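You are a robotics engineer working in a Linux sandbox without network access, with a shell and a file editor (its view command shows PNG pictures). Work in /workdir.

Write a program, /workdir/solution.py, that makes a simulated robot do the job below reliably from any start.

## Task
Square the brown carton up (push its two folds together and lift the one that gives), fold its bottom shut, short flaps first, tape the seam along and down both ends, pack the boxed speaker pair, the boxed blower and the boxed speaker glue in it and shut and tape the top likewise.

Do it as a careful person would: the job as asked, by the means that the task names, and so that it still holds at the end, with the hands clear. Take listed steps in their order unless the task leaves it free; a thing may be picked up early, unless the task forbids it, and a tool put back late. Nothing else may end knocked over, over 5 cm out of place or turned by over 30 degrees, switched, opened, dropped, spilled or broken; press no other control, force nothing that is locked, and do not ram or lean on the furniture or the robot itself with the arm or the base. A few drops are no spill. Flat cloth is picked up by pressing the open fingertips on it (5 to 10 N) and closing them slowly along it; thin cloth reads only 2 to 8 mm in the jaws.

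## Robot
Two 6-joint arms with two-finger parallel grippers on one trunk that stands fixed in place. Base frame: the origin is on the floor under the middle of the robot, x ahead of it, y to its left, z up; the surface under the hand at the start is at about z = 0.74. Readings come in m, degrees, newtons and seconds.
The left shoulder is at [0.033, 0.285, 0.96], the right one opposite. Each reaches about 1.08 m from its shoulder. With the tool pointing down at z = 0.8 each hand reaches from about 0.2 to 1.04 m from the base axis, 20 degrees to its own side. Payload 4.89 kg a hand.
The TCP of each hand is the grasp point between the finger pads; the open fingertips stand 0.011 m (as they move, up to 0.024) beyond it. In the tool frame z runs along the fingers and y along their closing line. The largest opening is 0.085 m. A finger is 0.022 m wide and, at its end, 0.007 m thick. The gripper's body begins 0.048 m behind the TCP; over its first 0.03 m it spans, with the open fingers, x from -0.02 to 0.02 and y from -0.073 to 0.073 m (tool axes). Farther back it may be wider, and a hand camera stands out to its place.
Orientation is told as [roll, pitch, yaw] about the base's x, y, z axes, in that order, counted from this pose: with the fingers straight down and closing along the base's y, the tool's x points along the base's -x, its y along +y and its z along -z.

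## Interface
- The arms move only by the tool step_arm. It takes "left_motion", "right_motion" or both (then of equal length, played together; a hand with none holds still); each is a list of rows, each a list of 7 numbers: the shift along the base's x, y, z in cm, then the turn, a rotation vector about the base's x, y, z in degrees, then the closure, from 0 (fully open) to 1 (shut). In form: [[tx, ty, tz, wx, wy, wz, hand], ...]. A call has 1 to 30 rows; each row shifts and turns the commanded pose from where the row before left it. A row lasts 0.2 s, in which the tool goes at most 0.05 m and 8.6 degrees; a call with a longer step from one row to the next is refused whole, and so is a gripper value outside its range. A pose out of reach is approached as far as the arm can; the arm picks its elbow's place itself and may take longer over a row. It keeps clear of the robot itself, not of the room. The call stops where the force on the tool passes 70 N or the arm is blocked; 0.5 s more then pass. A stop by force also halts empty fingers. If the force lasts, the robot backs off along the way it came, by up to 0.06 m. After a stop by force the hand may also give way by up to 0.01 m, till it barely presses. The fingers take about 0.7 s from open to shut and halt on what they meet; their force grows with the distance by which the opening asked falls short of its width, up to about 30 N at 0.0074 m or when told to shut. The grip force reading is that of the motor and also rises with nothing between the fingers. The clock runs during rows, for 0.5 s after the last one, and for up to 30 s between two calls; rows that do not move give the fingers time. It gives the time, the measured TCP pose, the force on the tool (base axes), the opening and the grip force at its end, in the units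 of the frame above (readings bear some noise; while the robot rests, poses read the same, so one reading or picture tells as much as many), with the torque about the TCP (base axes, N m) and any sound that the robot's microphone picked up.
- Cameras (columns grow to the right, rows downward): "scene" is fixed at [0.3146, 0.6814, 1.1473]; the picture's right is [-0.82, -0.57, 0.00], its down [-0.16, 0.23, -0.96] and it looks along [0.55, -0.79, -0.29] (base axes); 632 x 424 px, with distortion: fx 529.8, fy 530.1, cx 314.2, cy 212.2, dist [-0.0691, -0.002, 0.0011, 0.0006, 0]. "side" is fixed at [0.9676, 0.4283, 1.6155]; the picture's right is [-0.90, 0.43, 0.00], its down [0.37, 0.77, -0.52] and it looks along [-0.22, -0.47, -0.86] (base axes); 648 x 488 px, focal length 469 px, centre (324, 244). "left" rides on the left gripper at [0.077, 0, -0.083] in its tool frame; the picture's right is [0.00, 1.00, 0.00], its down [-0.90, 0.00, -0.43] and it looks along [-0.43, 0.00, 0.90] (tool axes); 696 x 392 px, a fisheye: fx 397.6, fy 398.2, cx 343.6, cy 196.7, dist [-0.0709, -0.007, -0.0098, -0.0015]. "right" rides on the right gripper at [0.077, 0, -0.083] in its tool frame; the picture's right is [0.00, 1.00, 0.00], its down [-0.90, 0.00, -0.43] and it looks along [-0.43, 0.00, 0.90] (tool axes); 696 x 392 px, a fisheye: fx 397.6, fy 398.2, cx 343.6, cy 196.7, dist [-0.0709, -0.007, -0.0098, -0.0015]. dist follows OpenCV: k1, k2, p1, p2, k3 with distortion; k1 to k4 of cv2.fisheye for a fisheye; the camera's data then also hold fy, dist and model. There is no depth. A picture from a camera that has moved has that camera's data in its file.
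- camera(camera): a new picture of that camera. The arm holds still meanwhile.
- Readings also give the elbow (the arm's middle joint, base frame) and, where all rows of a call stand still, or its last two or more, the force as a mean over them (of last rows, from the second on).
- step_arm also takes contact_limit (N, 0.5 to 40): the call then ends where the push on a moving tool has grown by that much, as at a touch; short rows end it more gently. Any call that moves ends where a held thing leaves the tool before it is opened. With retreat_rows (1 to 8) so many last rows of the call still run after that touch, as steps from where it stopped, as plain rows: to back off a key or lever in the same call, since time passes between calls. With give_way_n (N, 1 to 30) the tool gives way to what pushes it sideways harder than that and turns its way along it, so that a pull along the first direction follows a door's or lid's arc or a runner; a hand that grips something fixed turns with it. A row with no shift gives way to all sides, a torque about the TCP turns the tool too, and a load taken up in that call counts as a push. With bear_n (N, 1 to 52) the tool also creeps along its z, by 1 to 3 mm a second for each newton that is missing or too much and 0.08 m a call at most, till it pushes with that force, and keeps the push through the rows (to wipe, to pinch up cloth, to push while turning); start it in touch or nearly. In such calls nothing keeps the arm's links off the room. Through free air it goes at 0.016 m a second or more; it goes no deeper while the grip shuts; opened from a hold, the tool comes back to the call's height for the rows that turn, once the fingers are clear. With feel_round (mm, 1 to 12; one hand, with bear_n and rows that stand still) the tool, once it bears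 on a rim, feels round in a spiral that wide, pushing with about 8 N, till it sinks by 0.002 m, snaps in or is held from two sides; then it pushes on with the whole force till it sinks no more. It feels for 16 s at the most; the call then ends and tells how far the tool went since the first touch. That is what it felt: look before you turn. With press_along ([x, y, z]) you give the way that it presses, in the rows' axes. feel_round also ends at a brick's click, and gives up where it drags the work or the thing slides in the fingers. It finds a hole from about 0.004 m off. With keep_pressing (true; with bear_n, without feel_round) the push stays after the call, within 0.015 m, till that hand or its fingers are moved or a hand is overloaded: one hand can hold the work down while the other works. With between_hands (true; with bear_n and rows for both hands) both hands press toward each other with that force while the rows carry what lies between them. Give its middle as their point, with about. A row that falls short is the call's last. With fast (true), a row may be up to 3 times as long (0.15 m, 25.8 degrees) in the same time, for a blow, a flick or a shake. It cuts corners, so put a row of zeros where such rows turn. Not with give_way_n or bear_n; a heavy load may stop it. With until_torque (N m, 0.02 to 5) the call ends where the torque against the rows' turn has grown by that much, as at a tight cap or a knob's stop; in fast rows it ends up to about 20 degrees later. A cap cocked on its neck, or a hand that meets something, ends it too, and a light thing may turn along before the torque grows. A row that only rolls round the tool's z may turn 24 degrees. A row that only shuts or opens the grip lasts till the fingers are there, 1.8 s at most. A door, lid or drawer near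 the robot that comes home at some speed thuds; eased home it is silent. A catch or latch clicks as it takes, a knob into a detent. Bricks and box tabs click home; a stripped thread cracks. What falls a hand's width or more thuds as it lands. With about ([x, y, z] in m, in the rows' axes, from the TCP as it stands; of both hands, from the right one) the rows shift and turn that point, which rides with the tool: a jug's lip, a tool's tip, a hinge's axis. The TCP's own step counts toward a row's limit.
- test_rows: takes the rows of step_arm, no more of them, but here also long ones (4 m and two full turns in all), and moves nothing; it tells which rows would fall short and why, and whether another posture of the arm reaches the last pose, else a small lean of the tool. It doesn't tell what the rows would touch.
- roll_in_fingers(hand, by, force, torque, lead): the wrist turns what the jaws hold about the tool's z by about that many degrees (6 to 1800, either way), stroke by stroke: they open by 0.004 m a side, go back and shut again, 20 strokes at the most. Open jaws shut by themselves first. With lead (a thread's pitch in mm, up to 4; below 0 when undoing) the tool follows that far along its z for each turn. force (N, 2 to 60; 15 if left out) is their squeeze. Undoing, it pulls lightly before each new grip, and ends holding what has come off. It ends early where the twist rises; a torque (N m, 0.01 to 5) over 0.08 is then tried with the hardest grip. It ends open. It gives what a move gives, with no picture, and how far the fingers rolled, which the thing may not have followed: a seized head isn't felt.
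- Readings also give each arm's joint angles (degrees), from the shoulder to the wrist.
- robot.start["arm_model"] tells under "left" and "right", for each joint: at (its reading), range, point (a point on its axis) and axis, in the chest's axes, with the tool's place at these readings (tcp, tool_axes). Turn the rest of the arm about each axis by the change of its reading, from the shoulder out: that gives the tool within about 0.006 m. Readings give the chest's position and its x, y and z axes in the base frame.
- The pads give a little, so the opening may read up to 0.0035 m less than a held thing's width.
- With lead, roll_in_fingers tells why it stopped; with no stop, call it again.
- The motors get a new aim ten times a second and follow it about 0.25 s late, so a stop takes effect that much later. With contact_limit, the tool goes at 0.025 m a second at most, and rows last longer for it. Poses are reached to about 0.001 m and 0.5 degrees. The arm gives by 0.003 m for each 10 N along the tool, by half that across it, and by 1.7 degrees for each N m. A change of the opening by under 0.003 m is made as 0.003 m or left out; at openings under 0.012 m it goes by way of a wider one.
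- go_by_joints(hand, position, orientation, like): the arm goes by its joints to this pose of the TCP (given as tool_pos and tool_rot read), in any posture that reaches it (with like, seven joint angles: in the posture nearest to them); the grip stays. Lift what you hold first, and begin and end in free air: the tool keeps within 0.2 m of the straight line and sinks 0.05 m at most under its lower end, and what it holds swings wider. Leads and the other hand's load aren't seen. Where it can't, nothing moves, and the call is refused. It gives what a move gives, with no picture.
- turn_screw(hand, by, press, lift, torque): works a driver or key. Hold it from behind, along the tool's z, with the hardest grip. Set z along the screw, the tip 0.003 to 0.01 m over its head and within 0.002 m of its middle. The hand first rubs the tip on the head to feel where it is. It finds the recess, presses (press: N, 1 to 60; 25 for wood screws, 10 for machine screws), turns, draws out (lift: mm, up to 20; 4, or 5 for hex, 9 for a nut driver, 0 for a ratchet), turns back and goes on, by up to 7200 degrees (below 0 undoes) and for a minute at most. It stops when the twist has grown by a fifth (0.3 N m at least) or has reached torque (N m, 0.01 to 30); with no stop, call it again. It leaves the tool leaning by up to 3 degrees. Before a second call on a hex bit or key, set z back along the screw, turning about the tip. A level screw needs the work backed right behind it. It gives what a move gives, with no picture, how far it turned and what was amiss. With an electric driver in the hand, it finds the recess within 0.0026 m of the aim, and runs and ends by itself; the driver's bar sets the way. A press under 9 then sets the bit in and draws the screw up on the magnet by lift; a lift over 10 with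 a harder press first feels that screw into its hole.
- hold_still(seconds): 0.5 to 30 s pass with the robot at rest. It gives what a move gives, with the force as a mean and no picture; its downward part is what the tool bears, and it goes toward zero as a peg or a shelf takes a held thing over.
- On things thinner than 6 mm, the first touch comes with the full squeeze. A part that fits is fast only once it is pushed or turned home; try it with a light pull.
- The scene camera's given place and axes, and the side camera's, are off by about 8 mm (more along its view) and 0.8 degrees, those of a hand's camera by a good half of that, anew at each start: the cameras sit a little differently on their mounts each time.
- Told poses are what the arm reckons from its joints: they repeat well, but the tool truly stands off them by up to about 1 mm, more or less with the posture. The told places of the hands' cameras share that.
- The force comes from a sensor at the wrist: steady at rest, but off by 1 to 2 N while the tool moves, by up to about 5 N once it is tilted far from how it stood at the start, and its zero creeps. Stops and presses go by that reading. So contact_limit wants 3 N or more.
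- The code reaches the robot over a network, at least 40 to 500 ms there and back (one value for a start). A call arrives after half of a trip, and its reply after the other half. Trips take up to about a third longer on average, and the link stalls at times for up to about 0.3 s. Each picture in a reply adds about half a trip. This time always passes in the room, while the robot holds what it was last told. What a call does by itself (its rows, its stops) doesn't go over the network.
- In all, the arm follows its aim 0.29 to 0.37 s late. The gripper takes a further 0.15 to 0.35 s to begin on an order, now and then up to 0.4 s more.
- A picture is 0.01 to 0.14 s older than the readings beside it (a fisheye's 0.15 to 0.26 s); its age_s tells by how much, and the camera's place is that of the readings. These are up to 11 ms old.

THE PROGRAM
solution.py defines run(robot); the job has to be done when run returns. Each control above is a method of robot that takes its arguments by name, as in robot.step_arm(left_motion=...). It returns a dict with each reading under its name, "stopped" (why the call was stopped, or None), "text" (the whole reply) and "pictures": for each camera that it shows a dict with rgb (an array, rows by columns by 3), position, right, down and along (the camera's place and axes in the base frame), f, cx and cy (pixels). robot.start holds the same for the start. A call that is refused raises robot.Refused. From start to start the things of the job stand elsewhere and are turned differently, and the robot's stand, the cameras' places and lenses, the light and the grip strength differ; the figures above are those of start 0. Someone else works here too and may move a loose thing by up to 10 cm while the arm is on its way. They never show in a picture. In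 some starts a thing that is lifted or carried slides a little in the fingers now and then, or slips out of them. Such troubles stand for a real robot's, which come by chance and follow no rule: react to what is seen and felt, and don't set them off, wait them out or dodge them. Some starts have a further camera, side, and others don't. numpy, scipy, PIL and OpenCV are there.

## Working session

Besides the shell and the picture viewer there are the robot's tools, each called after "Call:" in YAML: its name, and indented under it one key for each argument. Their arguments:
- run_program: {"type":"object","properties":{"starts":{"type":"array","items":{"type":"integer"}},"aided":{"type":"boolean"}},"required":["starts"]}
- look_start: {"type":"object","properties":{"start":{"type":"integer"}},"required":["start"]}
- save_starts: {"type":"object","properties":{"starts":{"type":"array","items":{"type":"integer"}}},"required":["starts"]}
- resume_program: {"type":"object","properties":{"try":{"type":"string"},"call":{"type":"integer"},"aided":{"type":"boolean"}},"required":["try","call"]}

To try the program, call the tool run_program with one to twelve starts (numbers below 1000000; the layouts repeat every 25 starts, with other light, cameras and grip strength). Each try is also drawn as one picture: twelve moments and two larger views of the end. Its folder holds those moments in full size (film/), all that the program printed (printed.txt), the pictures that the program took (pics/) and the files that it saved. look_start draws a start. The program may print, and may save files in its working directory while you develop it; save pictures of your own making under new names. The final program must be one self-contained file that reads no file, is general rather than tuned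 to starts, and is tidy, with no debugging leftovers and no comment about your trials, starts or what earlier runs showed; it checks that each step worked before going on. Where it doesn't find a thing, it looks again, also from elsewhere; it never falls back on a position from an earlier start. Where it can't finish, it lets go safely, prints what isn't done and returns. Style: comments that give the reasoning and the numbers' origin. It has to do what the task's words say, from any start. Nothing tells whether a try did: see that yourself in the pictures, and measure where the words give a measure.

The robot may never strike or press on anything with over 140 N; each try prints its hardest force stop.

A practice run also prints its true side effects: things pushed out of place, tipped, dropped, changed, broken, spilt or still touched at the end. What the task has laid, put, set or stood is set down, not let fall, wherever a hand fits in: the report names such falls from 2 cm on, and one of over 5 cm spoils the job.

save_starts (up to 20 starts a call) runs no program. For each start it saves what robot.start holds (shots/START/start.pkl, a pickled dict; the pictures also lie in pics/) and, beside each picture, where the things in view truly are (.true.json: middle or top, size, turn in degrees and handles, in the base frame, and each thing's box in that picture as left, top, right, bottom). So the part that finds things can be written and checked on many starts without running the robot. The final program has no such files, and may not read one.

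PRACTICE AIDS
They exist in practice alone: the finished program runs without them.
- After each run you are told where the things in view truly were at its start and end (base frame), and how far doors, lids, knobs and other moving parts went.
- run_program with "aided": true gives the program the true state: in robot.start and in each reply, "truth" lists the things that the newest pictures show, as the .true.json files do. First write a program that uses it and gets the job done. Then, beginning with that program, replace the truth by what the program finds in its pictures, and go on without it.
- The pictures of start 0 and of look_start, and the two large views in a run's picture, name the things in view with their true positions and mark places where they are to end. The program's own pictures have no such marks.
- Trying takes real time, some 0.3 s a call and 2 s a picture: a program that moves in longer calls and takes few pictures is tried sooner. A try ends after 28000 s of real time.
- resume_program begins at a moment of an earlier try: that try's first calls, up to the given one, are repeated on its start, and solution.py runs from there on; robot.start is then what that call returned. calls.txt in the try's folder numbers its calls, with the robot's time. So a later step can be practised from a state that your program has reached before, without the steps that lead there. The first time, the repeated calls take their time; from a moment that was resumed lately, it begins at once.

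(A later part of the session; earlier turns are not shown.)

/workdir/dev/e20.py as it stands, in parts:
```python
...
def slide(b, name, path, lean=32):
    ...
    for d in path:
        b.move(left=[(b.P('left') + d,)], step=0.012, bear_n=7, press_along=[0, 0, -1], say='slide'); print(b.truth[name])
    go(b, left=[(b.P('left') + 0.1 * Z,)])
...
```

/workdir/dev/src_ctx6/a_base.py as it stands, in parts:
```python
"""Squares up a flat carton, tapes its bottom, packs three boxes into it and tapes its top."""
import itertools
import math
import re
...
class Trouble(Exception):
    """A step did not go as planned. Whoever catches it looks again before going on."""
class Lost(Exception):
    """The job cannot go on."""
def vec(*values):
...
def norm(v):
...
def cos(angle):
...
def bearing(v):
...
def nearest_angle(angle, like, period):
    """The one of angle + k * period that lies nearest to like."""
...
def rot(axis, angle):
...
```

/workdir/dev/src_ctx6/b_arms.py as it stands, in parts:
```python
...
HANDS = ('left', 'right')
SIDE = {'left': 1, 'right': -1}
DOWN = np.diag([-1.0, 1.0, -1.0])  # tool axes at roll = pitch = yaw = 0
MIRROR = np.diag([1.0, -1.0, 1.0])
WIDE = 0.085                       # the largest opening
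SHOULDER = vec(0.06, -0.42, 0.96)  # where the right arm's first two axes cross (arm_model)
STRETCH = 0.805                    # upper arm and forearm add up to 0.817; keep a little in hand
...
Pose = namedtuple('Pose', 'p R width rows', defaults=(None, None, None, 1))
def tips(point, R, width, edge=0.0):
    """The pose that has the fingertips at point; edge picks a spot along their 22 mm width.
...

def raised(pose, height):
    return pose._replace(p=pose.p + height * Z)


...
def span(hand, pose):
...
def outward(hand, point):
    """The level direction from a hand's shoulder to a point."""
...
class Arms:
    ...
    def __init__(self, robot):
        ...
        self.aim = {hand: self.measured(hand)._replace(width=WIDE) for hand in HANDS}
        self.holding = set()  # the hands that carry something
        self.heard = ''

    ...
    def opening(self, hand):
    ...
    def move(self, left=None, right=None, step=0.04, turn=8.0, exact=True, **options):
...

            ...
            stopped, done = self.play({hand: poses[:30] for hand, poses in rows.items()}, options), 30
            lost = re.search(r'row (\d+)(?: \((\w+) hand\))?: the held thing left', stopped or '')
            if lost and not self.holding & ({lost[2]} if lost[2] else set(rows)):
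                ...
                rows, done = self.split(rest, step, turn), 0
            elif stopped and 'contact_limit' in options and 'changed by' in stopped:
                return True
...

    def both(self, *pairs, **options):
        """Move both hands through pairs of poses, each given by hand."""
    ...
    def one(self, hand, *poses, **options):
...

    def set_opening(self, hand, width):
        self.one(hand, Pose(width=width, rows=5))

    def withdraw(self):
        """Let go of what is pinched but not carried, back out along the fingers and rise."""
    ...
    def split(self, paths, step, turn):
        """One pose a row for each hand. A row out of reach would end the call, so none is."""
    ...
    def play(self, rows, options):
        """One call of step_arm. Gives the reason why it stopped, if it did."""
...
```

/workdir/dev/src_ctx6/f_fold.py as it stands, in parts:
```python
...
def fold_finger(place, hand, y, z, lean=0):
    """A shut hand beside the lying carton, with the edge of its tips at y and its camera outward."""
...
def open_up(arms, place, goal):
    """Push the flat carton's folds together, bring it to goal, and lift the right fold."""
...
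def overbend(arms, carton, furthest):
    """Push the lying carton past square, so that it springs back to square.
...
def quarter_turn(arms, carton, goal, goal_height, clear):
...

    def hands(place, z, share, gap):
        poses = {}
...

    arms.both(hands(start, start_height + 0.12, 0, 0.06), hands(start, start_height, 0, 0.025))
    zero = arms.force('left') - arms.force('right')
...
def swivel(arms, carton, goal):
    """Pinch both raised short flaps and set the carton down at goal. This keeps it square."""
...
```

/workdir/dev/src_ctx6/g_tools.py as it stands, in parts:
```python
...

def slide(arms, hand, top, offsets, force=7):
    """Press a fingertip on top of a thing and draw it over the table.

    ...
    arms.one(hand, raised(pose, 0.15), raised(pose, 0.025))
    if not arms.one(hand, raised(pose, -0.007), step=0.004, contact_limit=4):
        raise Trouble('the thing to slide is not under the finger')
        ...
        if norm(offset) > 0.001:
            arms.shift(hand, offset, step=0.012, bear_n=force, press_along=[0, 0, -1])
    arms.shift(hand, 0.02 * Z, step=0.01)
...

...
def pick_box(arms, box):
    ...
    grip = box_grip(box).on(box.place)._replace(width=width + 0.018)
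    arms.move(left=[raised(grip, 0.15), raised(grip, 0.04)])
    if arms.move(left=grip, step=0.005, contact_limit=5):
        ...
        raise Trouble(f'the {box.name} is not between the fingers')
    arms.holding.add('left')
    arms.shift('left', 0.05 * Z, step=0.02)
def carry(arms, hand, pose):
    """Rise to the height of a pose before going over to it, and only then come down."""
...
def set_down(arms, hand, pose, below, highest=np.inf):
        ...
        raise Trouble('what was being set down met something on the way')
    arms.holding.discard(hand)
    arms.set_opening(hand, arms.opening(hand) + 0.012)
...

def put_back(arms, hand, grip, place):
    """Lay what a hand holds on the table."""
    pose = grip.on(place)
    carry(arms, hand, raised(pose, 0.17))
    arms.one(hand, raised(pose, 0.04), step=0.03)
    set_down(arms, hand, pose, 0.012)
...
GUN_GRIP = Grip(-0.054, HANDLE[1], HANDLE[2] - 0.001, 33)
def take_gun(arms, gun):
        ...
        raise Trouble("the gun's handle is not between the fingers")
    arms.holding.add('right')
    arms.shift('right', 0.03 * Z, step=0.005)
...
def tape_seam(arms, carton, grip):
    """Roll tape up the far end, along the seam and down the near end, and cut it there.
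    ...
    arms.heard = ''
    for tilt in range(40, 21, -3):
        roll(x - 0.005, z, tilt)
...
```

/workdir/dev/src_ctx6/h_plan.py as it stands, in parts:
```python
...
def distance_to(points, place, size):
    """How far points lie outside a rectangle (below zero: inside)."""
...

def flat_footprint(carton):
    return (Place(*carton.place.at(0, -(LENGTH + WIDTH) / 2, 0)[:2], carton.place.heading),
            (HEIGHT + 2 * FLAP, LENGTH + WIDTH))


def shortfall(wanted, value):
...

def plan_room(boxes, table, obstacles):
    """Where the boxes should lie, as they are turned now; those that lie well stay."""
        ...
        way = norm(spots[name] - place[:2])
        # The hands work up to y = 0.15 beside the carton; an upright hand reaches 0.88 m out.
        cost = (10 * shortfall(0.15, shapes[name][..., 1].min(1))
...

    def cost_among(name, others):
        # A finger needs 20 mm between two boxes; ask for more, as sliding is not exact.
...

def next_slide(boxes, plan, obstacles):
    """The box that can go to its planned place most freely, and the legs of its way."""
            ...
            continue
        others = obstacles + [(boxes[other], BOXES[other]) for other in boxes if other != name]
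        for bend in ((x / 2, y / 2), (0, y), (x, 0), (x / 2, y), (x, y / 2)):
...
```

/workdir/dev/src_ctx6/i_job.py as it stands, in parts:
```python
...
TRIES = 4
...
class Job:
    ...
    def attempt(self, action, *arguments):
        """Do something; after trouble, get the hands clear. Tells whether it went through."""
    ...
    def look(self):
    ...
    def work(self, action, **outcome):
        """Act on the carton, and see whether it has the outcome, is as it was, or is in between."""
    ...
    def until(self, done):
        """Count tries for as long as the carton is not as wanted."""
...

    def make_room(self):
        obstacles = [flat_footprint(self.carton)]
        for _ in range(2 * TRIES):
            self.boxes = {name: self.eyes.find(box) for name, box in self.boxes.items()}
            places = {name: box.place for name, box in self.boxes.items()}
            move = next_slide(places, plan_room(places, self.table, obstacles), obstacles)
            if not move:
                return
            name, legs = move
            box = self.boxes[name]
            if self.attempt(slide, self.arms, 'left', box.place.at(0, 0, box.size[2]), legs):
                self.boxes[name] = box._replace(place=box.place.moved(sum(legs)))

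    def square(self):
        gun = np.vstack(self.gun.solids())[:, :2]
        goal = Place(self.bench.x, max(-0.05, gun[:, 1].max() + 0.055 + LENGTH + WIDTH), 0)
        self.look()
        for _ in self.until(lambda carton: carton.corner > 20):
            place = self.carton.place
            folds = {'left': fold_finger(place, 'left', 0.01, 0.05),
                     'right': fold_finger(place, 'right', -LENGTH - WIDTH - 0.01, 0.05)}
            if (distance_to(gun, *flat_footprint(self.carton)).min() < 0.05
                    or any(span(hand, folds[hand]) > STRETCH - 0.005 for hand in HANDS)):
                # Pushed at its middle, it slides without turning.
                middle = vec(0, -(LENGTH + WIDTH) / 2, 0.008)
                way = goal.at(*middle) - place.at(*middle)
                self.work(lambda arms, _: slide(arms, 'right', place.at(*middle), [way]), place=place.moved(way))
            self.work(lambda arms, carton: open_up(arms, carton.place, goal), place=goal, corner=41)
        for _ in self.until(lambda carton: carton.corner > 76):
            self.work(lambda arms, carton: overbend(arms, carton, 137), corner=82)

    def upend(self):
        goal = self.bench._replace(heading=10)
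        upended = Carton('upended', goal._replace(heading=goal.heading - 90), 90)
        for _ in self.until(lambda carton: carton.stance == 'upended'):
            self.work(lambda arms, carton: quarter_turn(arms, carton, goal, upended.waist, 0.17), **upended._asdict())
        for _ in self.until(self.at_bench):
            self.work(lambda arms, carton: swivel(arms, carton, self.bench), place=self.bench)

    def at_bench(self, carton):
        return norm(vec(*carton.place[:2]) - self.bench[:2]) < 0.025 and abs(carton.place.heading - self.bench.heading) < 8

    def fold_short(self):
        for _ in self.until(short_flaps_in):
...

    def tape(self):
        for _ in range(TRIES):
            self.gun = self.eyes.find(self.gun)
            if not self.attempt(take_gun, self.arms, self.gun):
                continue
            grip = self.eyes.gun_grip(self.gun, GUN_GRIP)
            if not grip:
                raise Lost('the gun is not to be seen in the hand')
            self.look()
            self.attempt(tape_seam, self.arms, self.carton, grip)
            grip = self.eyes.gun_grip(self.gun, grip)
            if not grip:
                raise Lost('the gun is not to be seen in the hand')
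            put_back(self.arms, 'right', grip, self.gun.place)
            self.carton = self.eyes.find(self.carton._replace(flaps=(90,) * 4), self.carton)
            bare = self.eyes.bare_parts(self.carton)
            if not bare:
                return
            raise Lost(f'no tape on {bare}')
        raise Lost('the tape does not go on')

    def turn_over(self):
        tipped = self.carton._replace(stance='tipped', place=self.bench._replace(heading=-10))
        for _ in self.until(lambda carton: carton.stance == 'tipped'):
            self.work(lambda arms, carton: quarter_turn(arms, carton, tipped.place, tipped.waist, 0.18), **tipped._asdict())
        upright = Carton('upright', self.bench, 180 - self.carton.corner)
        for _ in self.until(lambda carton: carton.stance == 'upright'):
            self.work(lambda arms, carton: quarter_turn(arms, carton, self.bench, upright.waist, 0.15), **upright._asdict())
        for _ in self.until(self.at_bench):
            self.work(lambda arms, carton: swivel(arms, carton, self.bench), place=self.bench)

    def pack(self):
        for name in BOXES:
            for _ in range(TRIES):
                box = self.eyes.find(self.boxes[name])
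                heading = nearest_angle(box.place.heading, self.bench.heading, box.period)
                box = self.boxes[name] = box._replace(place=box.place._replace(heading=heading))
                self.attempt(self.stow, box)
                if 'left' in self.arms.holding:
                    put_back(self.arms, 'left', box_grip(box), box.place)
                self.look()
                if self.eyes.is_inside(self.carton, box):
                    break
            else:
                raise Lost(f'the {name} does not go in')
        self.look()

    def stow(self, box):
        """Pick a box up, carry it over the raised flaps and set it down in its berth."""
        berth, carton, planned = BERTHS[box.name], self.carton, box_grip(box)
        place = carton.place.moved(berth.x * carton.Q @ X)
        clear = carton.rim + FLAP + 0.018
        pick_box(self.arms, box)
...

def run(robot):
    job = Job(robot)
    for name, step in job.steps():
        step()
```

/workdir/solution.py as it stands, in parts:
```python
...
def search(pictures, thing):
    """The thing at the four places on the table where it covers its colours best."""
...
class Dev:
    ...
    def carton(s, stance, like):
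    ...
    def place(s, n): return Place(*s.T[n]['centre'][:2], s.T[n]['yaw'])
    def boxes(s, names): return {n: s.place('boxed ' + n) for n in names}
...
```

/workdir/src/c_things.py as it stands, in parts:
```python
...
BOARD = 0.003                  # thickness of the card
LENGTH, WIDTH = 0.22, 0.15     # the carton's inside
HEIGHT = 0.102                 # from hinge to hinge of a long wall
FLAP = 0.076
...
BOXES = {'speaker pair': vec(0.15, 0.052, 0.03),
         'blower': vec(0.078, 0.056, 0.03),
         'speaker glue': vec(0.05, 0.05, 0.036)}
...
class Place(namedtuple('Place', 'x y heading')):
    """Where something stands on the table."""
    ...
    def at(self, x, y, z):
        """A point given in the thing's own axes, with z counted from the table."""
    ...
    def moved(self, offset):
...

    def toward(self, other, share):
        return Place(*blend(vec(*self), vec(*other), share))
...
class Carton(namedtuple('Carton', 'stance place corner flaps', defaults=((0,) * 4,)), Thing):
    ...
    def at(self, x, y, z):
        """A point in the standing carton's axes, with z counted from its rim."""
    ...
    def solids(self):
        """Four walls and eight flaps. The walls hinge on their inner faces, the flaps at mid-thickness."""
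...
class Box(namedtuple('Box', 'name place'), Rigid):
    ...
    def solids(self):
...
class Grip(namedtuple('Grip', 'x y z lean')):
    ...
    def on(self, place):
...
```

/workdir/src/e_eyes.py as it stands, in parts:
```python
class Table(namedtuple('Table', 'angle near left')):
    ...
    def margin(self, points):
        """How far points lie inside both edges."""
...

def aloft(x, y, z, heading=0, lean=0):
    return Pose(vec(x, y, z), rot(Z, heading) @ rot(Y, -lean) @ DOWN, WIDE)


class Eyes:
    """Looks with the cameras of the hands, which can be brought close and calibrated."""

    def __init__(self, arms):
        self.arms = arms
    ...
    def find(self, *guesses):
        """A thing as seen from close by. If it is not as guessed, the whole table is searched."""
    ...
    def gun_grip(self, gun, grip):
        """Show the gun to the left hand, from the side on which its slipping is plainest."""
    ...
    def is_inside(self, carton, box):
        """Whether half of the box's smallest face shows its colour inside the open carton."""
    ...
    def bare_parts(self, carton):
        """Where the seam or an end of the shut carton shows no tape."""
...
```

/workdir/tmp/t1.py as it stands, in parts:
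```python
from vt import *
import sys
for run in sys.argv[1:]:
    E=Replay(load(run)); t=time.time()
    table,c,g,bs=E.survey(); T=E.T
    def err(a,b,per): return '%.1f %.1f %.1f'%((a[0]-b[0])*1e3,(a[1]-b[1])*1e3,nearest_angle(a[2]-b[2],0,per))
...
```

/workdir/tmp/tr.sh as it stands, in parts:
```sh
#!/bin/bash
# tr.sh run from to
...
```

```bash
cd /workdir/tmp && python t1.py 051_start0 051_start10 051_start12 051_start20 051_start1 051_start4 051_start6 051_start13 050_start3 050_start7 | sed 's/Table(angle=//; s/np.float64//g; s/[0-9]\{8,\}//g'; python - <<'E'
import glob,json
for s in range(25):
    fs=glob.glob('/workdir/shots/%d/**/*.true.json'%s,recursive=True)
    T={}
    for f in fs:
        d=json.load(open(f)); d=d if isinstance(d,list) else d.get('things',d)
        for t in d: T[t['name']]=t
    print(s,*['%s %.2f %.2f %.0f |'%(n.split()[-1],*T[n]['centre'][:2],T[n]['yaw']) for n in ('brown carton','red tape gun','boxed speaker pair','boxed blower','boxed speaker glue') if n in T],[n for n in T if 'carton' not in n and 'boxed' not in n and 'gun' not in n])
E
```

```text
051_start0 11.4s 0, near=(0.), left=(0.)) | C -0.2 -0.1 0.3 | G 1.4 0.6 0.6 | -0.5 -0.8 -0.4 | -0.9 0.1 1.0 | -0.4 -0.2 -0.0
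051_start10 10.6s 0, near=(0.), left=(0.)) | C 0.2 0.1 0.6 | G 0.7 2.8 -0.0 | -0.7 1.6 0.6 | -0.2 0.5 0.2 | -0.3 0.1 0.5
051_start12 10.7s 0, near=(0.), left=(0.)) | C -0.5 0.2 -0.3 | G -1.4 1.9 0.8 | -1.4 -0.2 -0.4 | -2.5 -0.6 1.5 | -2.9 0.2 1.5
051_start20 11.1s 0, near=(0.), left=(0.)) | C 0.4 -0.0 0.2 | G 0.6 1.4 0.4 | -0.2 0.1 0.3 | 0.9 0.7 0.0 | 0.9 0.2 -0.1
051_start1 11.0s -2, near=(0.), left=(0.)) | C -0.2 -0.5 -0.1 | G -1.2 0.6 0.7 | -2.8 0.7 0.0 | -1.3 0.6 0.8 | -3.1 0.7 2.9
051_start4 10.1s 0, near=(0.), left=(0.)) | C 1.9 0.8 -0.4 | G 1.8 2.6 0.3 | 0.3 0.7 0.0 | 1.0 0.7 0.3 | 1.4 1.2 -0.4
051_start6 12.3s 0, near=(0.), left=(0.)) | C 1.5 -0.4 0.0 | G 1.0 1.8 0.3 | -1.1 0.2 0.1 | 0.3 0.0 0.1 | -1.1 0.9 1.4
051_start13 12.5s 0, near=(0.), left=(0.)) | C 1.6 -0.1 -0.2 | G 1.8 1.4 0.6 | 0.4 -0.3 0.4 | -0.8 -0.1 0.6 | 0.6 -0.2 0.6
050_start3 11.2s 0, near=(0.), left=(0.)) | C 1.4 -0.3 0.0 | G 1.4 1.3 0.2 | -1.6 -0.0 0.5 | 0.5 0.2 0.1 | 0.7 -0.1 0.7
050_start7 10.0s -2, near=(0.), left=(0.)) | C 1.2 -1.1 -0.2 | G -0.1 0.8 0.2 | 0.2 -1.2 -0.9 | 0.2 -1.0 0.3 | -2.9 -4.4 -10.1
0 carton 0.78 -0.11 -94 | pair 0.91 0.21 -120 | blower 0.74 0.06 18 | glue 0.83 0.09 -99 | []
1 carton 0.82 -0.18 -98 | gun 0.95 -0.53 28 | pair 1.01 0.18 -15 | blower 0.85 0.05 53 | glue 0.97 -0.03 63 | []
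2 carton 0.80 -0.14 -98 | pair 0.91 0.16 -106 | blower 0.92 0.01 -94 | glue 0.77 0.15 -168 | []
3 carton 0.80 -0.23 -90 | pair 0.98 -0.01 20 | blower 0.76 0.10 148 | glue 0.66 -0.03 168 | []
4 carton 0.81 -0.22 -83 | pair 1.03 0.14 150 | blower 0.77 0.18 77 | glue 0.72 0.07 135 | []
5 carton 0.72 -0.18 -83 | pair 0.99 0.12 122 | blower 0.87 0.06 -34 | glue 0.74 0.01 -73 | []
6 carton 0.84 -0.06 -123 | pair 0.96 0.26 -25 | blower 0.81 0.28 -161 | glue 0.80 0.18 104 | []
7 carton 0.87 -0.13 -110 | pair 0.93 0.09 -71 | blower 0.82 0.25 -127 | glue 1.09 0.20 176 | []
8 carton 0.77 -0.08 -86 | pair 1.04 0.13 149 | blower 0.88 0.28 63 | glue 0.91 0.06 -64 | []
9 carton 0.84 -0.07 -116 | pair 0.95 0.23 -80 | blower 0.80 0.19 -79 | glue 0.65 0.04 -104 | []
10 carton 0.84 -0.27 -90 | pair 1.03 0.08 88 | blower 0.88 -0.03 -148 | glue 0.76 -0.08 -115 | []
11 carton 0.87 -0.17 -99 | gun 0.88 -0.52 3 | pair 0.88 0.13 -100 | blower 0.73 0.14 72 | glue 0.70 -0.01 5 | []
12 carton 0.81 -0.20 -79 | pair 0.75 -0.03 180 | blower 0.90 0.06 -156 | glue 0.87 -0.04 -95 | []
13 carton 0.86 -0.12 -123 | gun 0.91 -0.53 12 | pair 0.71 0.13 3 | blower 0.91 0.12 96 | glue 0.70 0.01 72 | []
14 carton 0.78 -0.09 -97 | pair 0.95 0.26 -33 | blower 0.92 0.08 -134 | glue 0.67 0.20 80 | []
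15 carton 0.81 -0.23 -70 | pair 0.88 0.20 -34 | blower 0.71 0.03 -89 | glue 0.87 0.06 -107 | []
16 carton 0.84 -0.17 -71 | pair 0.90 0.22 -165 | blower 0.92 0.06 114 | glue 0.72 0.07 -150 | []
17 carton 0.79 -0.10 -81 | pair 1.02 0.20 -64 | blower 0.70 0.15 -145 | glue 0.86 0.11 131 | []
18 carton 0.79 -0.15 -85 | pair 1.03 0.12 28 | blower 0.73 0.03 -149 | glue 0.73 0.13 33 | []
19 carton 0.76 -0.25 -89 | pair 1.00 0.07 91 | blower 0.75 0.14 158 | glue 0.79 -0.05 -150 | []
20 carton 0.83 -0.23 -122 | pair 0.95 -0.05 -6 | blower 0.80 -0.01 -8 | glue 0.67 -0.07 -116 | []
21 carton 0.83 -0.17 -55 | pair 0.81 0.14 -150 | blower 0.71 0.00 77 | glue 0.52 0.04 149 | []
22 carton 0.84 -0.12 -90 | pair 0.69 0.14 -72 | blower 1.04 0.07 -53 | glue 0.79 0.04 177 | []
23 carton 0.72 -0.20 -76 | pair 0.92 0.05 85 | blower 0.67 0.16 -84 | glue 0.72 0.01 145 | []
24 carton 0.70 -0.16 -90 | gun 0.82 -0.59 13 | pair 0.95 -0.05 -102 | blower 0.71 0.08 -160 | glue 0.81 0.09 -96 | []
```

```bash
cd /workdir && grep -h "grip " runs/05[01]*/printed.txt | cut -c1-140 | awk '{print}' | head -50; bash tmp/tr.sh 051_start20 200 290 | grep -v shoot | awk '{$1=$1};1' | cut -c1-120 | sed 's/y-[0-9]* a8[0-9] //' | head -75
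```

```text
[197] grip tape gun (-0.053 -0.018 0.023 39.1) was (-0.054 -0.018 0.028 33) true (-0.053 -0.018 0.025 39.3)
[191] grip tape gun (-0.054 -0.018 0.026 41.7) was (-0.054 -0.018 0.028 33) true (-0.055 -0.018 0.027 41.7)
[345] grip blower (0.015 0.000 0.030 -5.1) was (0.012 0.000 0.028 0)
[439] grip tape gun (-0.055 -0.018 0.026 41.8) was (-0.054 -0.018 0.028 33) true (-0.055 -0.017 0.027 41.8)
[193] grip tape gun (-0.056 -0.018 0.027 39.8) was (-0.054 -0.018 0.028 33) true (-0.057 -0.018 0.027 40.0)
[436] grip tape gun (-0.056 -0.018 0.028 40.8) was (-0.054 -0.018 0.028 33) true (-0.056 -0.018 0.028 40.6)
[498] grip tape gun (-0.060 -0.018 0.027 41.9) was (-0.056 -0.018 0.028 40.8) true (-0.061 -0.017 0.027 41.6)
[211] grip tape gun (-0.053 -0.018 0.025 40.8) was (-0.054 -0.018 0.028 33) true (-0.055 -0.017 0.026 40.5)
[210] grip tape gun (-0.053 -0.018 0.026 38.6) was (-0.054 -0.018 0.028 33) true (-0.052 -0.017 0.026 38.9)
[450] grip tape gun (-0.055 -0.018 0.027 40.3) was (-0.054 -0.018 0.028 33) true (-0.054 -0.017 0.027 40.5)
[270] grip tape gun (-0.055 -0.018 0.026 38.9) was (-0.054 -0.018 0.028 33) true (-0.056 -0.018 0.025 38.8)
[286] grip tape gun None was (-0.055 -0.018 0.026 38.9) true (0.163 -0.281 -0.368 169.9)
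[289] grip tape gun None was (-0.055 -0.018 0.026 38.9) true (0.163 -0.281 -0.368 169.9)
[237] grip tape gun (-0.053 -0.017 0.023 36.4) was (-0.054 -0.018 0.028 33) true (-0.054 -0.018 0.025 36.3)
[360] grip speaker pair (0.002 0.000 0.037 -1.232) was (0.000 0.000 0.029 0)
[406] grip speaker glue (-0.006 0.000 0.043 15.0) was (-0.005 0.000 0.031 15)
[503] grip tape gun (-0.053 -0.017 0.027 40.6) was (-0.054 -0.018 0.028 33) true (-0.054 -0.017 0.028 41.2)
[203] grip tape gun (-0.053 -0.018 0.025 41.4) was (-0.054 -0.018 0.028 33) true (-0.054 -0.017 0.026 41.8)
[518] grip tape gun (-0.055 -0.018 0.026 41.2) was (-0.054 -0.018 0.027 36.8) true (-0.056 -0.017 0.027 41.0)
[196] grip tape gun (-0.055 -0.018 0.027 40.7) was (-0.054 -0.018 0.028 33) true (-0.055 -0.017 0.027 41.0)
[439] grip tape gun (-0.056 -0.018 0.027 41.4) was (-0.054 -0.018 0.028 33) true (-0.057 -0.017 0.027 41.5)
[176] grip tape gun (-0.055 -0.018 0.026 40.8) was (-0.054 -0.018 0.028 33) true (-0.054 -0.017 0.026 40.6)
[440] grip tape gun (-0.057 -0.018 0.028 41.2) was (-0.054 -0.018 0.028 33) true (-0.056 -0.017 0.028 41.5)
200 take_gun:1243 R p[0.781,-0.7,0.968] F[0,0,-4] w0.022 b50/89/53/92
204 gun_grip:907 L p[0.66,0.151,1.154] F[0,0,0] w0.085 o[-1,-1,-5] b50/89/53/92
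208 hold_down:1262 L p[0.646,-0.04,1.011] F[0,0,0] w0.080 o[0,0,-4] b50/89/53/92
209 hold_down:1264 L p[0.646,-0.04,0.945] F[0,0,8] w0.081 o[0,-1,-4] b72/89/74/92
210 press:302 L p[0.646,-0.04,0.941] F[-1,1,9] w0.082 o[-1,-1,-4] b78/89/79/92
211 press:302 L p[0.646,-0.039,0.937] F[3,0,11] w0.082 o[0,-1,-4] b84/90/85/92
212 press:302 L p[0.646,-0.04,0.933] F[2,-1,14] w0.081 o[-1,-1,-4] b90/90/90/92
213 press:302 L p[0.646,-0.04,0.933] F[1,0,18] w0.082 o[-1,0,-4] b90/90/90/92
214 press:302 L p[0.646,-0.04,0.933] F[2,0,19] w0.082 o[-1,0,-4] b90/90/90/92
215 press:302 L p[0.646,-0.04,0.932] F[2,0,20] w0.082 o[-1,0,-4] b90/90/90/92
216 tape_seam:1278 R p[0.881,-0.111,1.065] F[0,1,-5] w0.022 o[2,0,21] b90/90/90/92
218 roll:1274 R p[0.858,-0.104,1.066] F[4,0,-6] w0.022 o[1,0,20] b90/90/90/92
219 press:302 R p[0.855,-0.103,1.066] F[6,-1,-5] w0.022 o[1,1,21] b90/90/90/92 heard: rip
220 roll:1274 R p[0.855,-0.103,1.079] F[5,-1,-6] w0.022 o[0,1,21] b90/90/90/92 heard: rip
221 press:302 R p[0.853,-0.102,1.08] F[7,-1,-5] w0.022 o[0,1,21] b90/90/90/92
222 roll:1274 R p[0.853,-0.103,1.093] F[6,-2,-6] w0.022 o[-1,1,21] b90/90/90/92
223 press:302 R p[0.851,-0.102,1.094] F[7,-2,-5] w0.022 o[-1,1,21] b90/90/90/92
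224 roll:1274 R p[0.851,-0.102,1.107] F[6,-1,-7] w0.022 o[-2,2,21] b90/90/90/92 heard: rip
225 roll:1274 R p[0.85,-0.101,1.117] F[4,-1,-4] w0.022 o[1,0,21] b90/90/90/92 heard: rip
226 roll:1274 R p[0.843,-0.099,1.123] F[1,0,-3] w0.022 o[1,1,21] b90/90/90/92
227 roll:1274 R p[0.832,-0.095,1.123] F[2,1,-3] w0.022 o[1,0,21] b90/90/90/92
228 press:302 R p[0.832,-0.095,1.122] F[2,1,1] w0.022 o[1,0,21] b90/90/90/92
229 roll:1274 R p[0.79,-0.082,1.122] F[2,1,2] w0.022 o[1,0,21] b90/90/90/92 heard: rip, rip
230 roll:1274 R p[0.752,-0.069,1.122] F[2,0,3] w0.022 o[1,0,20] b90/90/90/92 heard: rip
231 press:302 R p[0.753,-0.069,1.122] F[1,0,1] w0.022 o[1,0,21] b90/90/90/92
232 tape_seam:1292 L p[0.646,-0.039,0.948] F[0,1,-1] w0.085 b90/90/90/92
233 tape_seam:1293 L p[0.646,-0.039,0.978] F[0,1,0] w0.085 b90/90/90/92
234 hold_down:1262 L p[0.711,-0.002,0.952] F[-1,-1,-1] w0.080 b90/90/90/92
235 hold_down:1264 L p[0.711,-0.002,0.94] F[-1,-1,0] w0.080 b90/90/90/92
236 press:302 L p[0.711,-0.002,0.935] F[-1,0,0] w0.080 b90/90/90/92
237 press:302 L p[0.711,-0.002,0.935] F[-2,-1,10] w0.081 b90/90/90/92
238 press:302 L p[0.711,-0.002,0.934] F[-2,0,17] w0.082 b90/90/90/92
239 press:302 L p[0.712,-0.002,0.934] F[-3,0,19] w0.082 b90/90/90/92
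240 roll:1274 R p[0.643,-0.033,1.124] F[1,0,0] w0.022 o[-2,0,19] b90/90/90/92 heard: rip
241 press:302 R p[0.642,-0.033,1.124] F[1,0,0] w0.022 o[-2,0,19] b90/90/90/92
242 press:302 R p[0.642,-0.033,1.124] F[0,0,2] w0.022 o[-1,0,19] b90/90/90/92
243 roll:1274 R p[0.539,0.002,1.09] F[0,0,-2] w0.022 o[-2,0,19] b90/90/90/92 heard: rip, rip
244 press:302 R p[0.539,0.002,1.09] F[-1,0,0] w0.022 o[-2,0,19] b90/90/90/92
245 press:302 R p[0.538,0.002,1.089] F[-1,0,0] w0.022 o[-2,0,19] b90/90/90/92
246 roll:1274 R p[0.475,0.023,1.048] F[-1,0,-3] w0.022 o[-2,0,19] b90/90/90/92 heard: rip
247 press:302 R p[0.474,0.023,1.048] F[-1,0,-2] w0.022 o[-2,0,20] b90/90/90/92
248 press:302 R p[0.475,0.024,1.046] F[-2,1,1] w0.022 o[-2,0,19] b90/90/90/92
249 roll:1274 R p[0.433,0.037,1.023] F[-1,0,-1] w0.022 o[-1,0,19] b90/90/90/92 heard: rip, rip
250 press:302 R p[0.433,0.037,1.022] F[-2,0,0] w0.022 o[-2,0,19] b90/90/90/92
251 roll:1274 R p[0.416,0.042,1.019] F[-6,2,-2] w0.022 o[-1,0,19] b90/90/90/92
252 roll:1274 R p[0.412,0.044,1.013] F[-1,0,-6] w0.022 o[-2,0,20] b90/90/90/92
253 roll:1274 R p[0.409,0.045,1.012] F[-1,0,-6] w0.022 o[-2,0,20] b90/90/90/92
255 roll:1274 R p[0.412,0.044,1.008] F[-3,1,-6] w0.022 o[-2,0,19] b90/90/90/92
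256 press:302 R p[0.414,0.044,1.009] F[-6,2,-6] w0.022 o[-1,0,19] b90/90/90/92 heard: rip
257 roll:1274 R p[0.415,0.043,0.998] F[-6,2,-6] w0.022 o[-2,-1,19] b90/90/90/92 heard: rip
258 roll:1274 R p[0.415,0.043,0.991] F[-6,2,-6] w0.022 o[-1,0,19] b90/90/90/92
259 roll:1274 R p[0.414,0.043,0.987] F[-6,2,-6] w0.022 o[-2,0,19] b90/90/90/92
260 press:302 R p[0.415,0.042,0.986] F[-7,3,-6] w0.022 o[-1,-1,19] b90/90/90/92
261 roll:1274 R p[0.415,0.043,0.983] F[-7,2,-6] w0.022 o[-1,0,19] b90/90/90/92
262 roll:1274 R p[0.415,0.043,0.979] F[-7,2,-6] w0.022 o[-1,-1,19] b90/90/90/92 heard: rip
263 roll:1274 R p[0.481,0.022,1.051] F[-1,0,-6] w0.022 o[-1,-1,20] b90/90/90/92
264 roll:1274 R p[0.49,0.019,1.056] F[-1,0,-6] w0.022 o[-1,0,19] b90/90/90/92
265 roll:1274 R p[0.498,0.016,1.06] F[-2,0,-6] w0.022 o[-1,-1,20] b90/90/90/92
266 roll:1274 R p[0.507,0.014,1.064] F[-3,2,-6] w0.022 o[0,-2,19] b90/90/90/92 heard: snap
267 tape_seam:1320 R p[0.434,0.038,1.042] F[-1,0,-6] w0.022 o[-1,-1,18] b90/90/90/92
268 tape_seam:1321 L p[0.711,-0.002,0.952] F[-1,-1,-1] w0.085 o[0,0,-6] b90/90/90/92
269 tape_seam:1322 L p[0.746,0.107,1.057] F[-1,-1,-1] w0.080 o[0,0,-6] b90/90/90/92
270 tape_seam:1323 R p[0.671,-0.273,1.166] F[0,1,-6] w0.022 b90/90/90/92
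274 gun_grip:907 L p[0.659,0.15,1.152] F[0,0,0] w0.085 o[-1,0,-4] b90/90/90/92
275 carry:1201 R p[0.782,-0.701,0.936] F[-1,0,-4] w0.022 b90/90/90/92
276 put_back:1218 R p[0.782,-0.701,0.806] F[-1,0,-4] w0.022 b90/90/90/92
277 set_down:1206 R p[0.782,-0.702,0.766] F[-1,0,-3] w0.022 b90/90/90/92 stopped in row 11 (right hand): the fo
278 set_down:1210 R p[0.782,-0.701,0.766] F[-1,0,0] w0.034 b90/90/90/92
279 set_down:1211 R p[0.757,-0.711,0.796] F[-1,0,-1] w0.034 b90/90/90/92
280 put_back:1220 R p[0.757,-0.712,0.936] F[-1,0,0] w0.034 b90/90/90/92
289 bare_parts:930 R p[0.606,-0.319,1.118] F[0,0,0] w0.085 b90/90/90/92
290 quarter_turn:1034<<lambda>:1555 L p[0.73,0.065,0.869] F[0,-1,-1] w0.060 R p[0.651,-0.169,0.871] F[-1,0,-1] w0.060 y-
```

```bash
cd /workdir && cat > tmp/ed.py <<'E'
def sub(f,a,b,n=1):
    s=open('/workdir/src/'+f).read(); assert s.count(a)>=1,(f,a); assert n!=1 or s.count(a)==1,(f,a,s.count(a)); open('/workdir/src/'+f,'w').write(s.replace(a,b))
def between(f,a,b,new):
    s=open('/workdir/src/'+f).read(); assert s.count(a)==1,(f,a,s.count(a)); i=s.index(a); j=s.index(b,i+1) if b else len(s); open('/workdir/src/'+f,'w').write(s[:i]+new+s[j:])
E
cd tmp && python - <<'E'
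from ed import *
sub('b_arms.py',"self.holding = set()  # the hands that carry something","self.holding = {}  # for each hand that carries something, the pose in which it took it")
between('b_arms.py',"            lost = re.search(","            elif stopped and 'contact_limit'","""            lost = re.search(r'row (\\d+)(?: \\((\\w+) hand\\))?: the held thing left', stopped or '')
            for hand in list(self.holding):
                if self.opening(hand) < 0.01 or lost and lost[2] == hand:
                    del self.holding[hand]
                    raise Trouble(f'what the {hand} hand held has slipped out')
            if lost:
                # The robot takes a flap that springs off the fingers for a lost load. Go on, and
                # renew the other hand's push, which the stop has ended.
                if idle:
                    self.play(idle, {})
                rest = {hand: poses[min(int(lost[1]), len(poses)) - 1:] for hand, poses in rows.items()}
                rows, done = self.split(rest, step, turn), 0
""")
sub('b_arms.py','''def raised(pose, height):''','''def aloft(x, y, z, heading=0, lean=0):
    return Pose(vec(x, y, z), rot(Z, heading) @ rot(Y, -lean) @ DOWN, WIDE)


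PARKED = {'left': aloft(0.6, 0.3, 1.1), 'right': aloft(0.6, -0.5, 1.1)}


def raised(pose, height):''')
sub('e_eyes.py','''def aloft(x, y, z, heading=0, lean=0):
    return Pose(vec(x, y, z), rot(Z, heading) @ rot(Y, -lean) @ DOWN, WIDE)


''','')
sub('b_arms.py','''    def set_opening(self, hand, width):''','''    def alone(self, hand, *poses):
        """Move a hand while the other gets out of its way."""
        self.move(**{**PARKED, hand: list(poses)})

    def set_opening(self, hand, width):''')
between('f_fold.py',"    def hands(place, z, share, gap):","    arms.both(hands(start, start_height + 0.12","""    def finger(hand, pitch, place, z, gap):
        R = place.Q @ rot(Y, -pitch) @ rot(X, -40 * SIDE[hand]) @ rot(Z, -90 * SIDE[hand]) @ DOWN
        return tips(place.at(0, SIDE[hand] * (half + gap), z), R, 0.06, -0.011)

    # The further a hand leans back at first, the less it has to reach beyond the carton in the end.
    pitches = {hand: next((pitch for pitch in range(60, 86, 5)
                           if span(hand, finger(hand, pitch - 90, goal, goal_height, 0)) < STRETCH - 0.005), None)
               for hand in HANDS}
    if None in pitches.values():
        raise Lost('the table is too far off to turn the carton on it')

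    def hands(place, z, share, gap):
        return {hand: finger(hand, pitches[hand] - 90 * share, place, z, gap) for hand in HANDS}

""")
between('g_tools.py',"def slide(","    if not arms.one(hand, raised(pose, -0.007)",'''def slide(arms, hand, top, offsets, facing=None):
    """Press a fingertip on top of a thing and draw it over the table.

    The tip holds better (friction about 0.5) than the table (0.3), and the hand can lean far
    out, so this also fetches what cannot be gripped from above. facing: something tall to lean
    away from.
    """
    heading = bearing(outward(hand, top) if facing is None else facing - top)
    for lean in range(15 if facing is None else 25, 61, 5):
        # Leaning far, the camera goes on the upper side to stay clear of the table.
        spin = 0 if lean <= 30 else 160 * SIDE[hand]
        R = rot(Z, heading) @ rot(Y, -lean) @ DOWN @ rot(Z, spin)
        pose = tips(top, R, 0.0, 0.011 * cos(spin))
        if span(hand, raised(pose, 0.03)) < STRETCH - 0.005:
            break
    arms.alone(hand, raised(pose, 0.15 if facing is None else 0.2))
    arms.one(hand, raised(pose, 0.025))
''')
sub('g_tools.py',"bear_n=force, ","bear_n=7, ")
sub('g_tools.py',"    arms.holding.add('left')","    arms.holding['left'] = grip._replace(width=None)")
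sub('g_tools.py',"    arms.holding.add('right')","    arms.holding['right'] = grip._replace(width=None)")
sub('g_tools.py',"    arms.holding.discard(hand)","    del arms.holding[hand]")
sub('g_tools.py','''def put_back(arms, hand, grip, place):
    """Lay what a hand holds on the table."""
    pose = grip.on(place)
    carry(arms, hand, raised(pose, 0.17))
    arms.one(hand, raised(pose, 0.04), step=0.03)''','''def put_back(arms, hand, pose):
    """Lay what a hand holds on the table."""
    carry(arms, hand, raised(pose, 0.17))
    arms.one(hand, raised(pose, 0.04), step=0.03)''')
sub('g_tools.py',"    arms.move(left=[raised(grip, 0.15), raised(grip, 0.04)])","    arms.alone('left', raised(grip, 0.15), raised(grip, 0.04))")
sub('g_tools.py',"range(40, 21, -3)","range(40, 9, -3)")
sub('h_plan.py','''def flat_footprint(carton):
    return (Place(*carton.place.at(0, -(LENGTH + WIDTH) / 2, 0)[:2], carton.place.heading),
            (HEIGHT + 2 * FLAP, LENGTH + WIDTH))
''','''def footprint(carton):
    """The rectangle that the carton takes up when it is flat, or when it stands."""
    if carton.stance == 'lying':
        return carton.place.moved(-(LENGTH + WIDTH) / 2 * carton.Q @ Y), (HEIGHT + 2 * FLAP, LENGTH + WIDTH)
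    return carton.place, (LENGTH + 2 * BOARD, WIDTH + 2 * BOARD)
''')
sub('h_plan.py',"def plan_room(boxes, table, obstacles):","def plan_room(boxes, table, carton):")
between('h_plan.py',"        # The hands work up to y = 0.15","    def cost_among",'''        # An upright hand reaches 0.88 m from its shoulder.
        costs[name] = (20 * shortfall(0.025, table.margin(shapes[name]).min(1))
                       + 8 * shortfall(norm(spots[name] - (MIRROR @ SHOULDER)[:2]), 0.88)
                       + 0.05 * way + 0.08 * (way > 0))
        gap = distance_to(shapes[name], *footprint(carton)).min(1)
        if carton.stance == 'lying':
            # The hands will work up to y = 0.15 beside the carton.
            costs[name] += 10 * shortfall(0.05, gap) + 10 * shortfall(0.15, shapes[name][..., 1].min(1))
        else:
            # The open hand stands out 50 mm beyond a box that it takes, and its camera 75 mm.
            costs[name] += 10 * shortfall(0.08, gap)

''')
sub('h_plan.py',"def next_slide(boxes, plan, obstacles):","def next_slide(boxes, plan, carton):")
sub('h_plan.py',"others = obstacles + [","others = [footprint(carton)] + [")
between('i_job.py',"    def make_room(self):","    def upend(self):",'''    def make_room(self):
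        """Slide the boxes until each lies where it is out of the way and can be picked up."""
        for slides_left in range(2 * TRIES, -1, -1):
            self.boxes = {name: self.eyes.find(box) for name, box in reversed(self.boxes.items())}
            places = {name: box.place for name, box in self.boxes.items()}
            move = next_slide(places, plan_room(places, self.table, self.carton), self.carton)
            if not move or not slides_left:
                return
            name, legs = move
            top = places[name].at(0, 0, BOXES[name][2])
            cramped = self.carton.stance != 'lying' and distance_to(top[:2], *footprint(self.carton)) < 0.1
            if self.attempt(slide, self.arms, 'left', top, legs, self.carton.at(0, 0, 0) if cramped else None):
                self.boxes[name] = Box(name, places[name].moved(sum(legs)))

    def square(self):
        gun = np.vstack(self.gun.solids())[:, :2]
        goal = Place(self.bench.x, max(-0.05, gun[:, 1].max() + 0.055 + LENGTH + WIDTH), 0)

        def is_handy(carton):
            """Whether the fingers can get at both folds."""
            folds = {'left': 0.01, 'right': -LENGTH - WIDTH - 0.01}
            return distance_to(gun, *footprint(carton)).min() > 0.045 and all(
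                span(hand, fold_finger(carton.place, hand, y, 0.05)) < STRETCH - 0.005 for hand, y in folds.items())

        self.look()
        for _ in self.until(lambda carton: carton.corner > 20):
            for _ in self.until(is_handy):
                # Drawn by its middle, it slides without turning.
                middle = vec(0, -(LENGTH + WIDTH) / 2, 0.008)
                top, way = self.carton.place.at(*middle), goal.at(*middle) - self.carton.place.at(*middle)
                self.work(lambda arms, _: slide(arms, 'right', top, [way]), place=self.carton.place.moved(way))
            self.work(lambda arms, carton: open_up(arms, carton.place, goal), place=goal, corner=41)
        for _ in self.until(lambda carton: carton.corner > 76):
            self.work(lambda arms, carton: overbend(arms, carton, 137), corner=82)

''')
between('i_job.py',"    def tape(self):","    def turn_over(self):",'''    def tape(self):
        for _ in range(TRIES):
            self.gun = home = self.eyes.find(self.gun)
            self.attempt(self.run_tape)
            self.return_gun(home)
            self.carton = self.eyes.find(self.carton._replace(flaps=(90,) * 4), self.carton)
            bare = self.eyes.bare_parts(self.carton)
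            if not bare:
                return
            print('No tape yet on ' + ' and '.join(bare))
        raise Lost('the tape does not go on')

    def run_tape(self):
        take_gun(self.arms, self.gun)
        grip = self.eyes.gun_grip(self.gun, GUN_GRIP)
        if not grip:
            raise Trouble('the gun is not to be seen in the hand')
        self.look()
        tape_seam(self.arms, self.carton, grip)

    def return_gun(self, home):
        """Lay the gun where it was, wherever it may have got to."""
        def lay_down():
            if 'right' not in self.arms.holding:
                take_gun(self.arms, self.gun)
            put_back(self.arms, 'right', (self.eyes.gun_grip(self.gun, GUN_GRIP) or GUN_GRIP).on(home.place))
            self.gun = home

        for _ in range(TRIES):
            if 'right' not in self.arms.holding:
                self.gun = self.eyes.find(self.gun)
                if self.gun.place.is_near(home.place, 0.03, 15):
                    return
            self.attempt(lay_down)
        raise Lost('the gun does not get back to its place')

''')
sub('c_things.py','''    def toward(self, other, share):''','''    def is_near(self, other, distance, angle):
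        return math.dist(self[:2], other[:2]) < distance and abs(nearest_angle(self.heading - other.heading, 0, 360)) < angle

    def toward(self, other, share):''')
between('i_job.py',"    def at_bench(self, carton):","    def fold_short",'''    def bring_to_bench(self):
        for _ in self.until(lambda carton: carton.place.is_near(self.bench, 0.025, 8)):
            self.work(lambda arms, carton: swivel(arms, carton, self.bench), place=self.bench)

''')
sub('i_job.py','''        for _ in self.until(self.at_bench):
            self.work(lambda arms, carton: swivel(arms, carton, self.bench), place=self.bench)
''','''        self.bring_to_bench()
''',2)
sub('i_job.py',"lambda carton: carton.stance == 'tipped'","lambda carton: carton.stance != 'upended'")
between('i_job.py',"    def pack(self):","    def stow(self, box):",'''    def pack(self):
        for name in sorted(self.boxes, key=list(BOXES).index):
            for _ in range(TRIES):
                self.make_room()
                box = self.boxes[name]
                heading = nearest_angle(box.place.heading, self.bench.heading, box.period)
                self.attempt(self.stow, Box(name, box.place._replace(heading=heading)))
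                self.empty_hands()
                self.look()
                if self.eyes.is_inside(self.carton, box):
                    del self.boxes[name]
                    break
            else:
                raise Lost(f'the {name} does not go in')
        self.look()

    def empty_hands(self):
        for hand, pose in list(self.arms.holding.items()):
            self.attempt(put_back, self.arms, hand, pose)

''')
between('i_job.py',"def run(robot):",None,'''def run(robot):
    job = Job(robot)
    steps = job.steps()
    try:
        while steps:
            # Each step starts from what was last seen, so one that was broken off can be taken up again.
            if not any(job.attempt(steps[0][1]) for _ in range(2)):
                raise Lost('the arms are hindered')
            steps.pop(0)
    except (Lost, Trouble, robot.Refused) as reason:
        print(f'Stopped, as {reason}. Not done: ' + '; '.join(name for name, _ in steps))
        with contextlib.suppress(Trouble, robot.Refused):
            job.arms.withdraw()
            job.empty_hands()
''')
sub('a_base.py',"import itertools\n","import contextlib\nimport itertools\n")
sub('i_job.py',"for name, box in reversed(self.boxes.items())}","for name, box in self.boxes.items()}")
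E
cd .. && python src/build.py && python -m pyflakes solution.py 2>/dev/null | head
```

```text
(no output)
```

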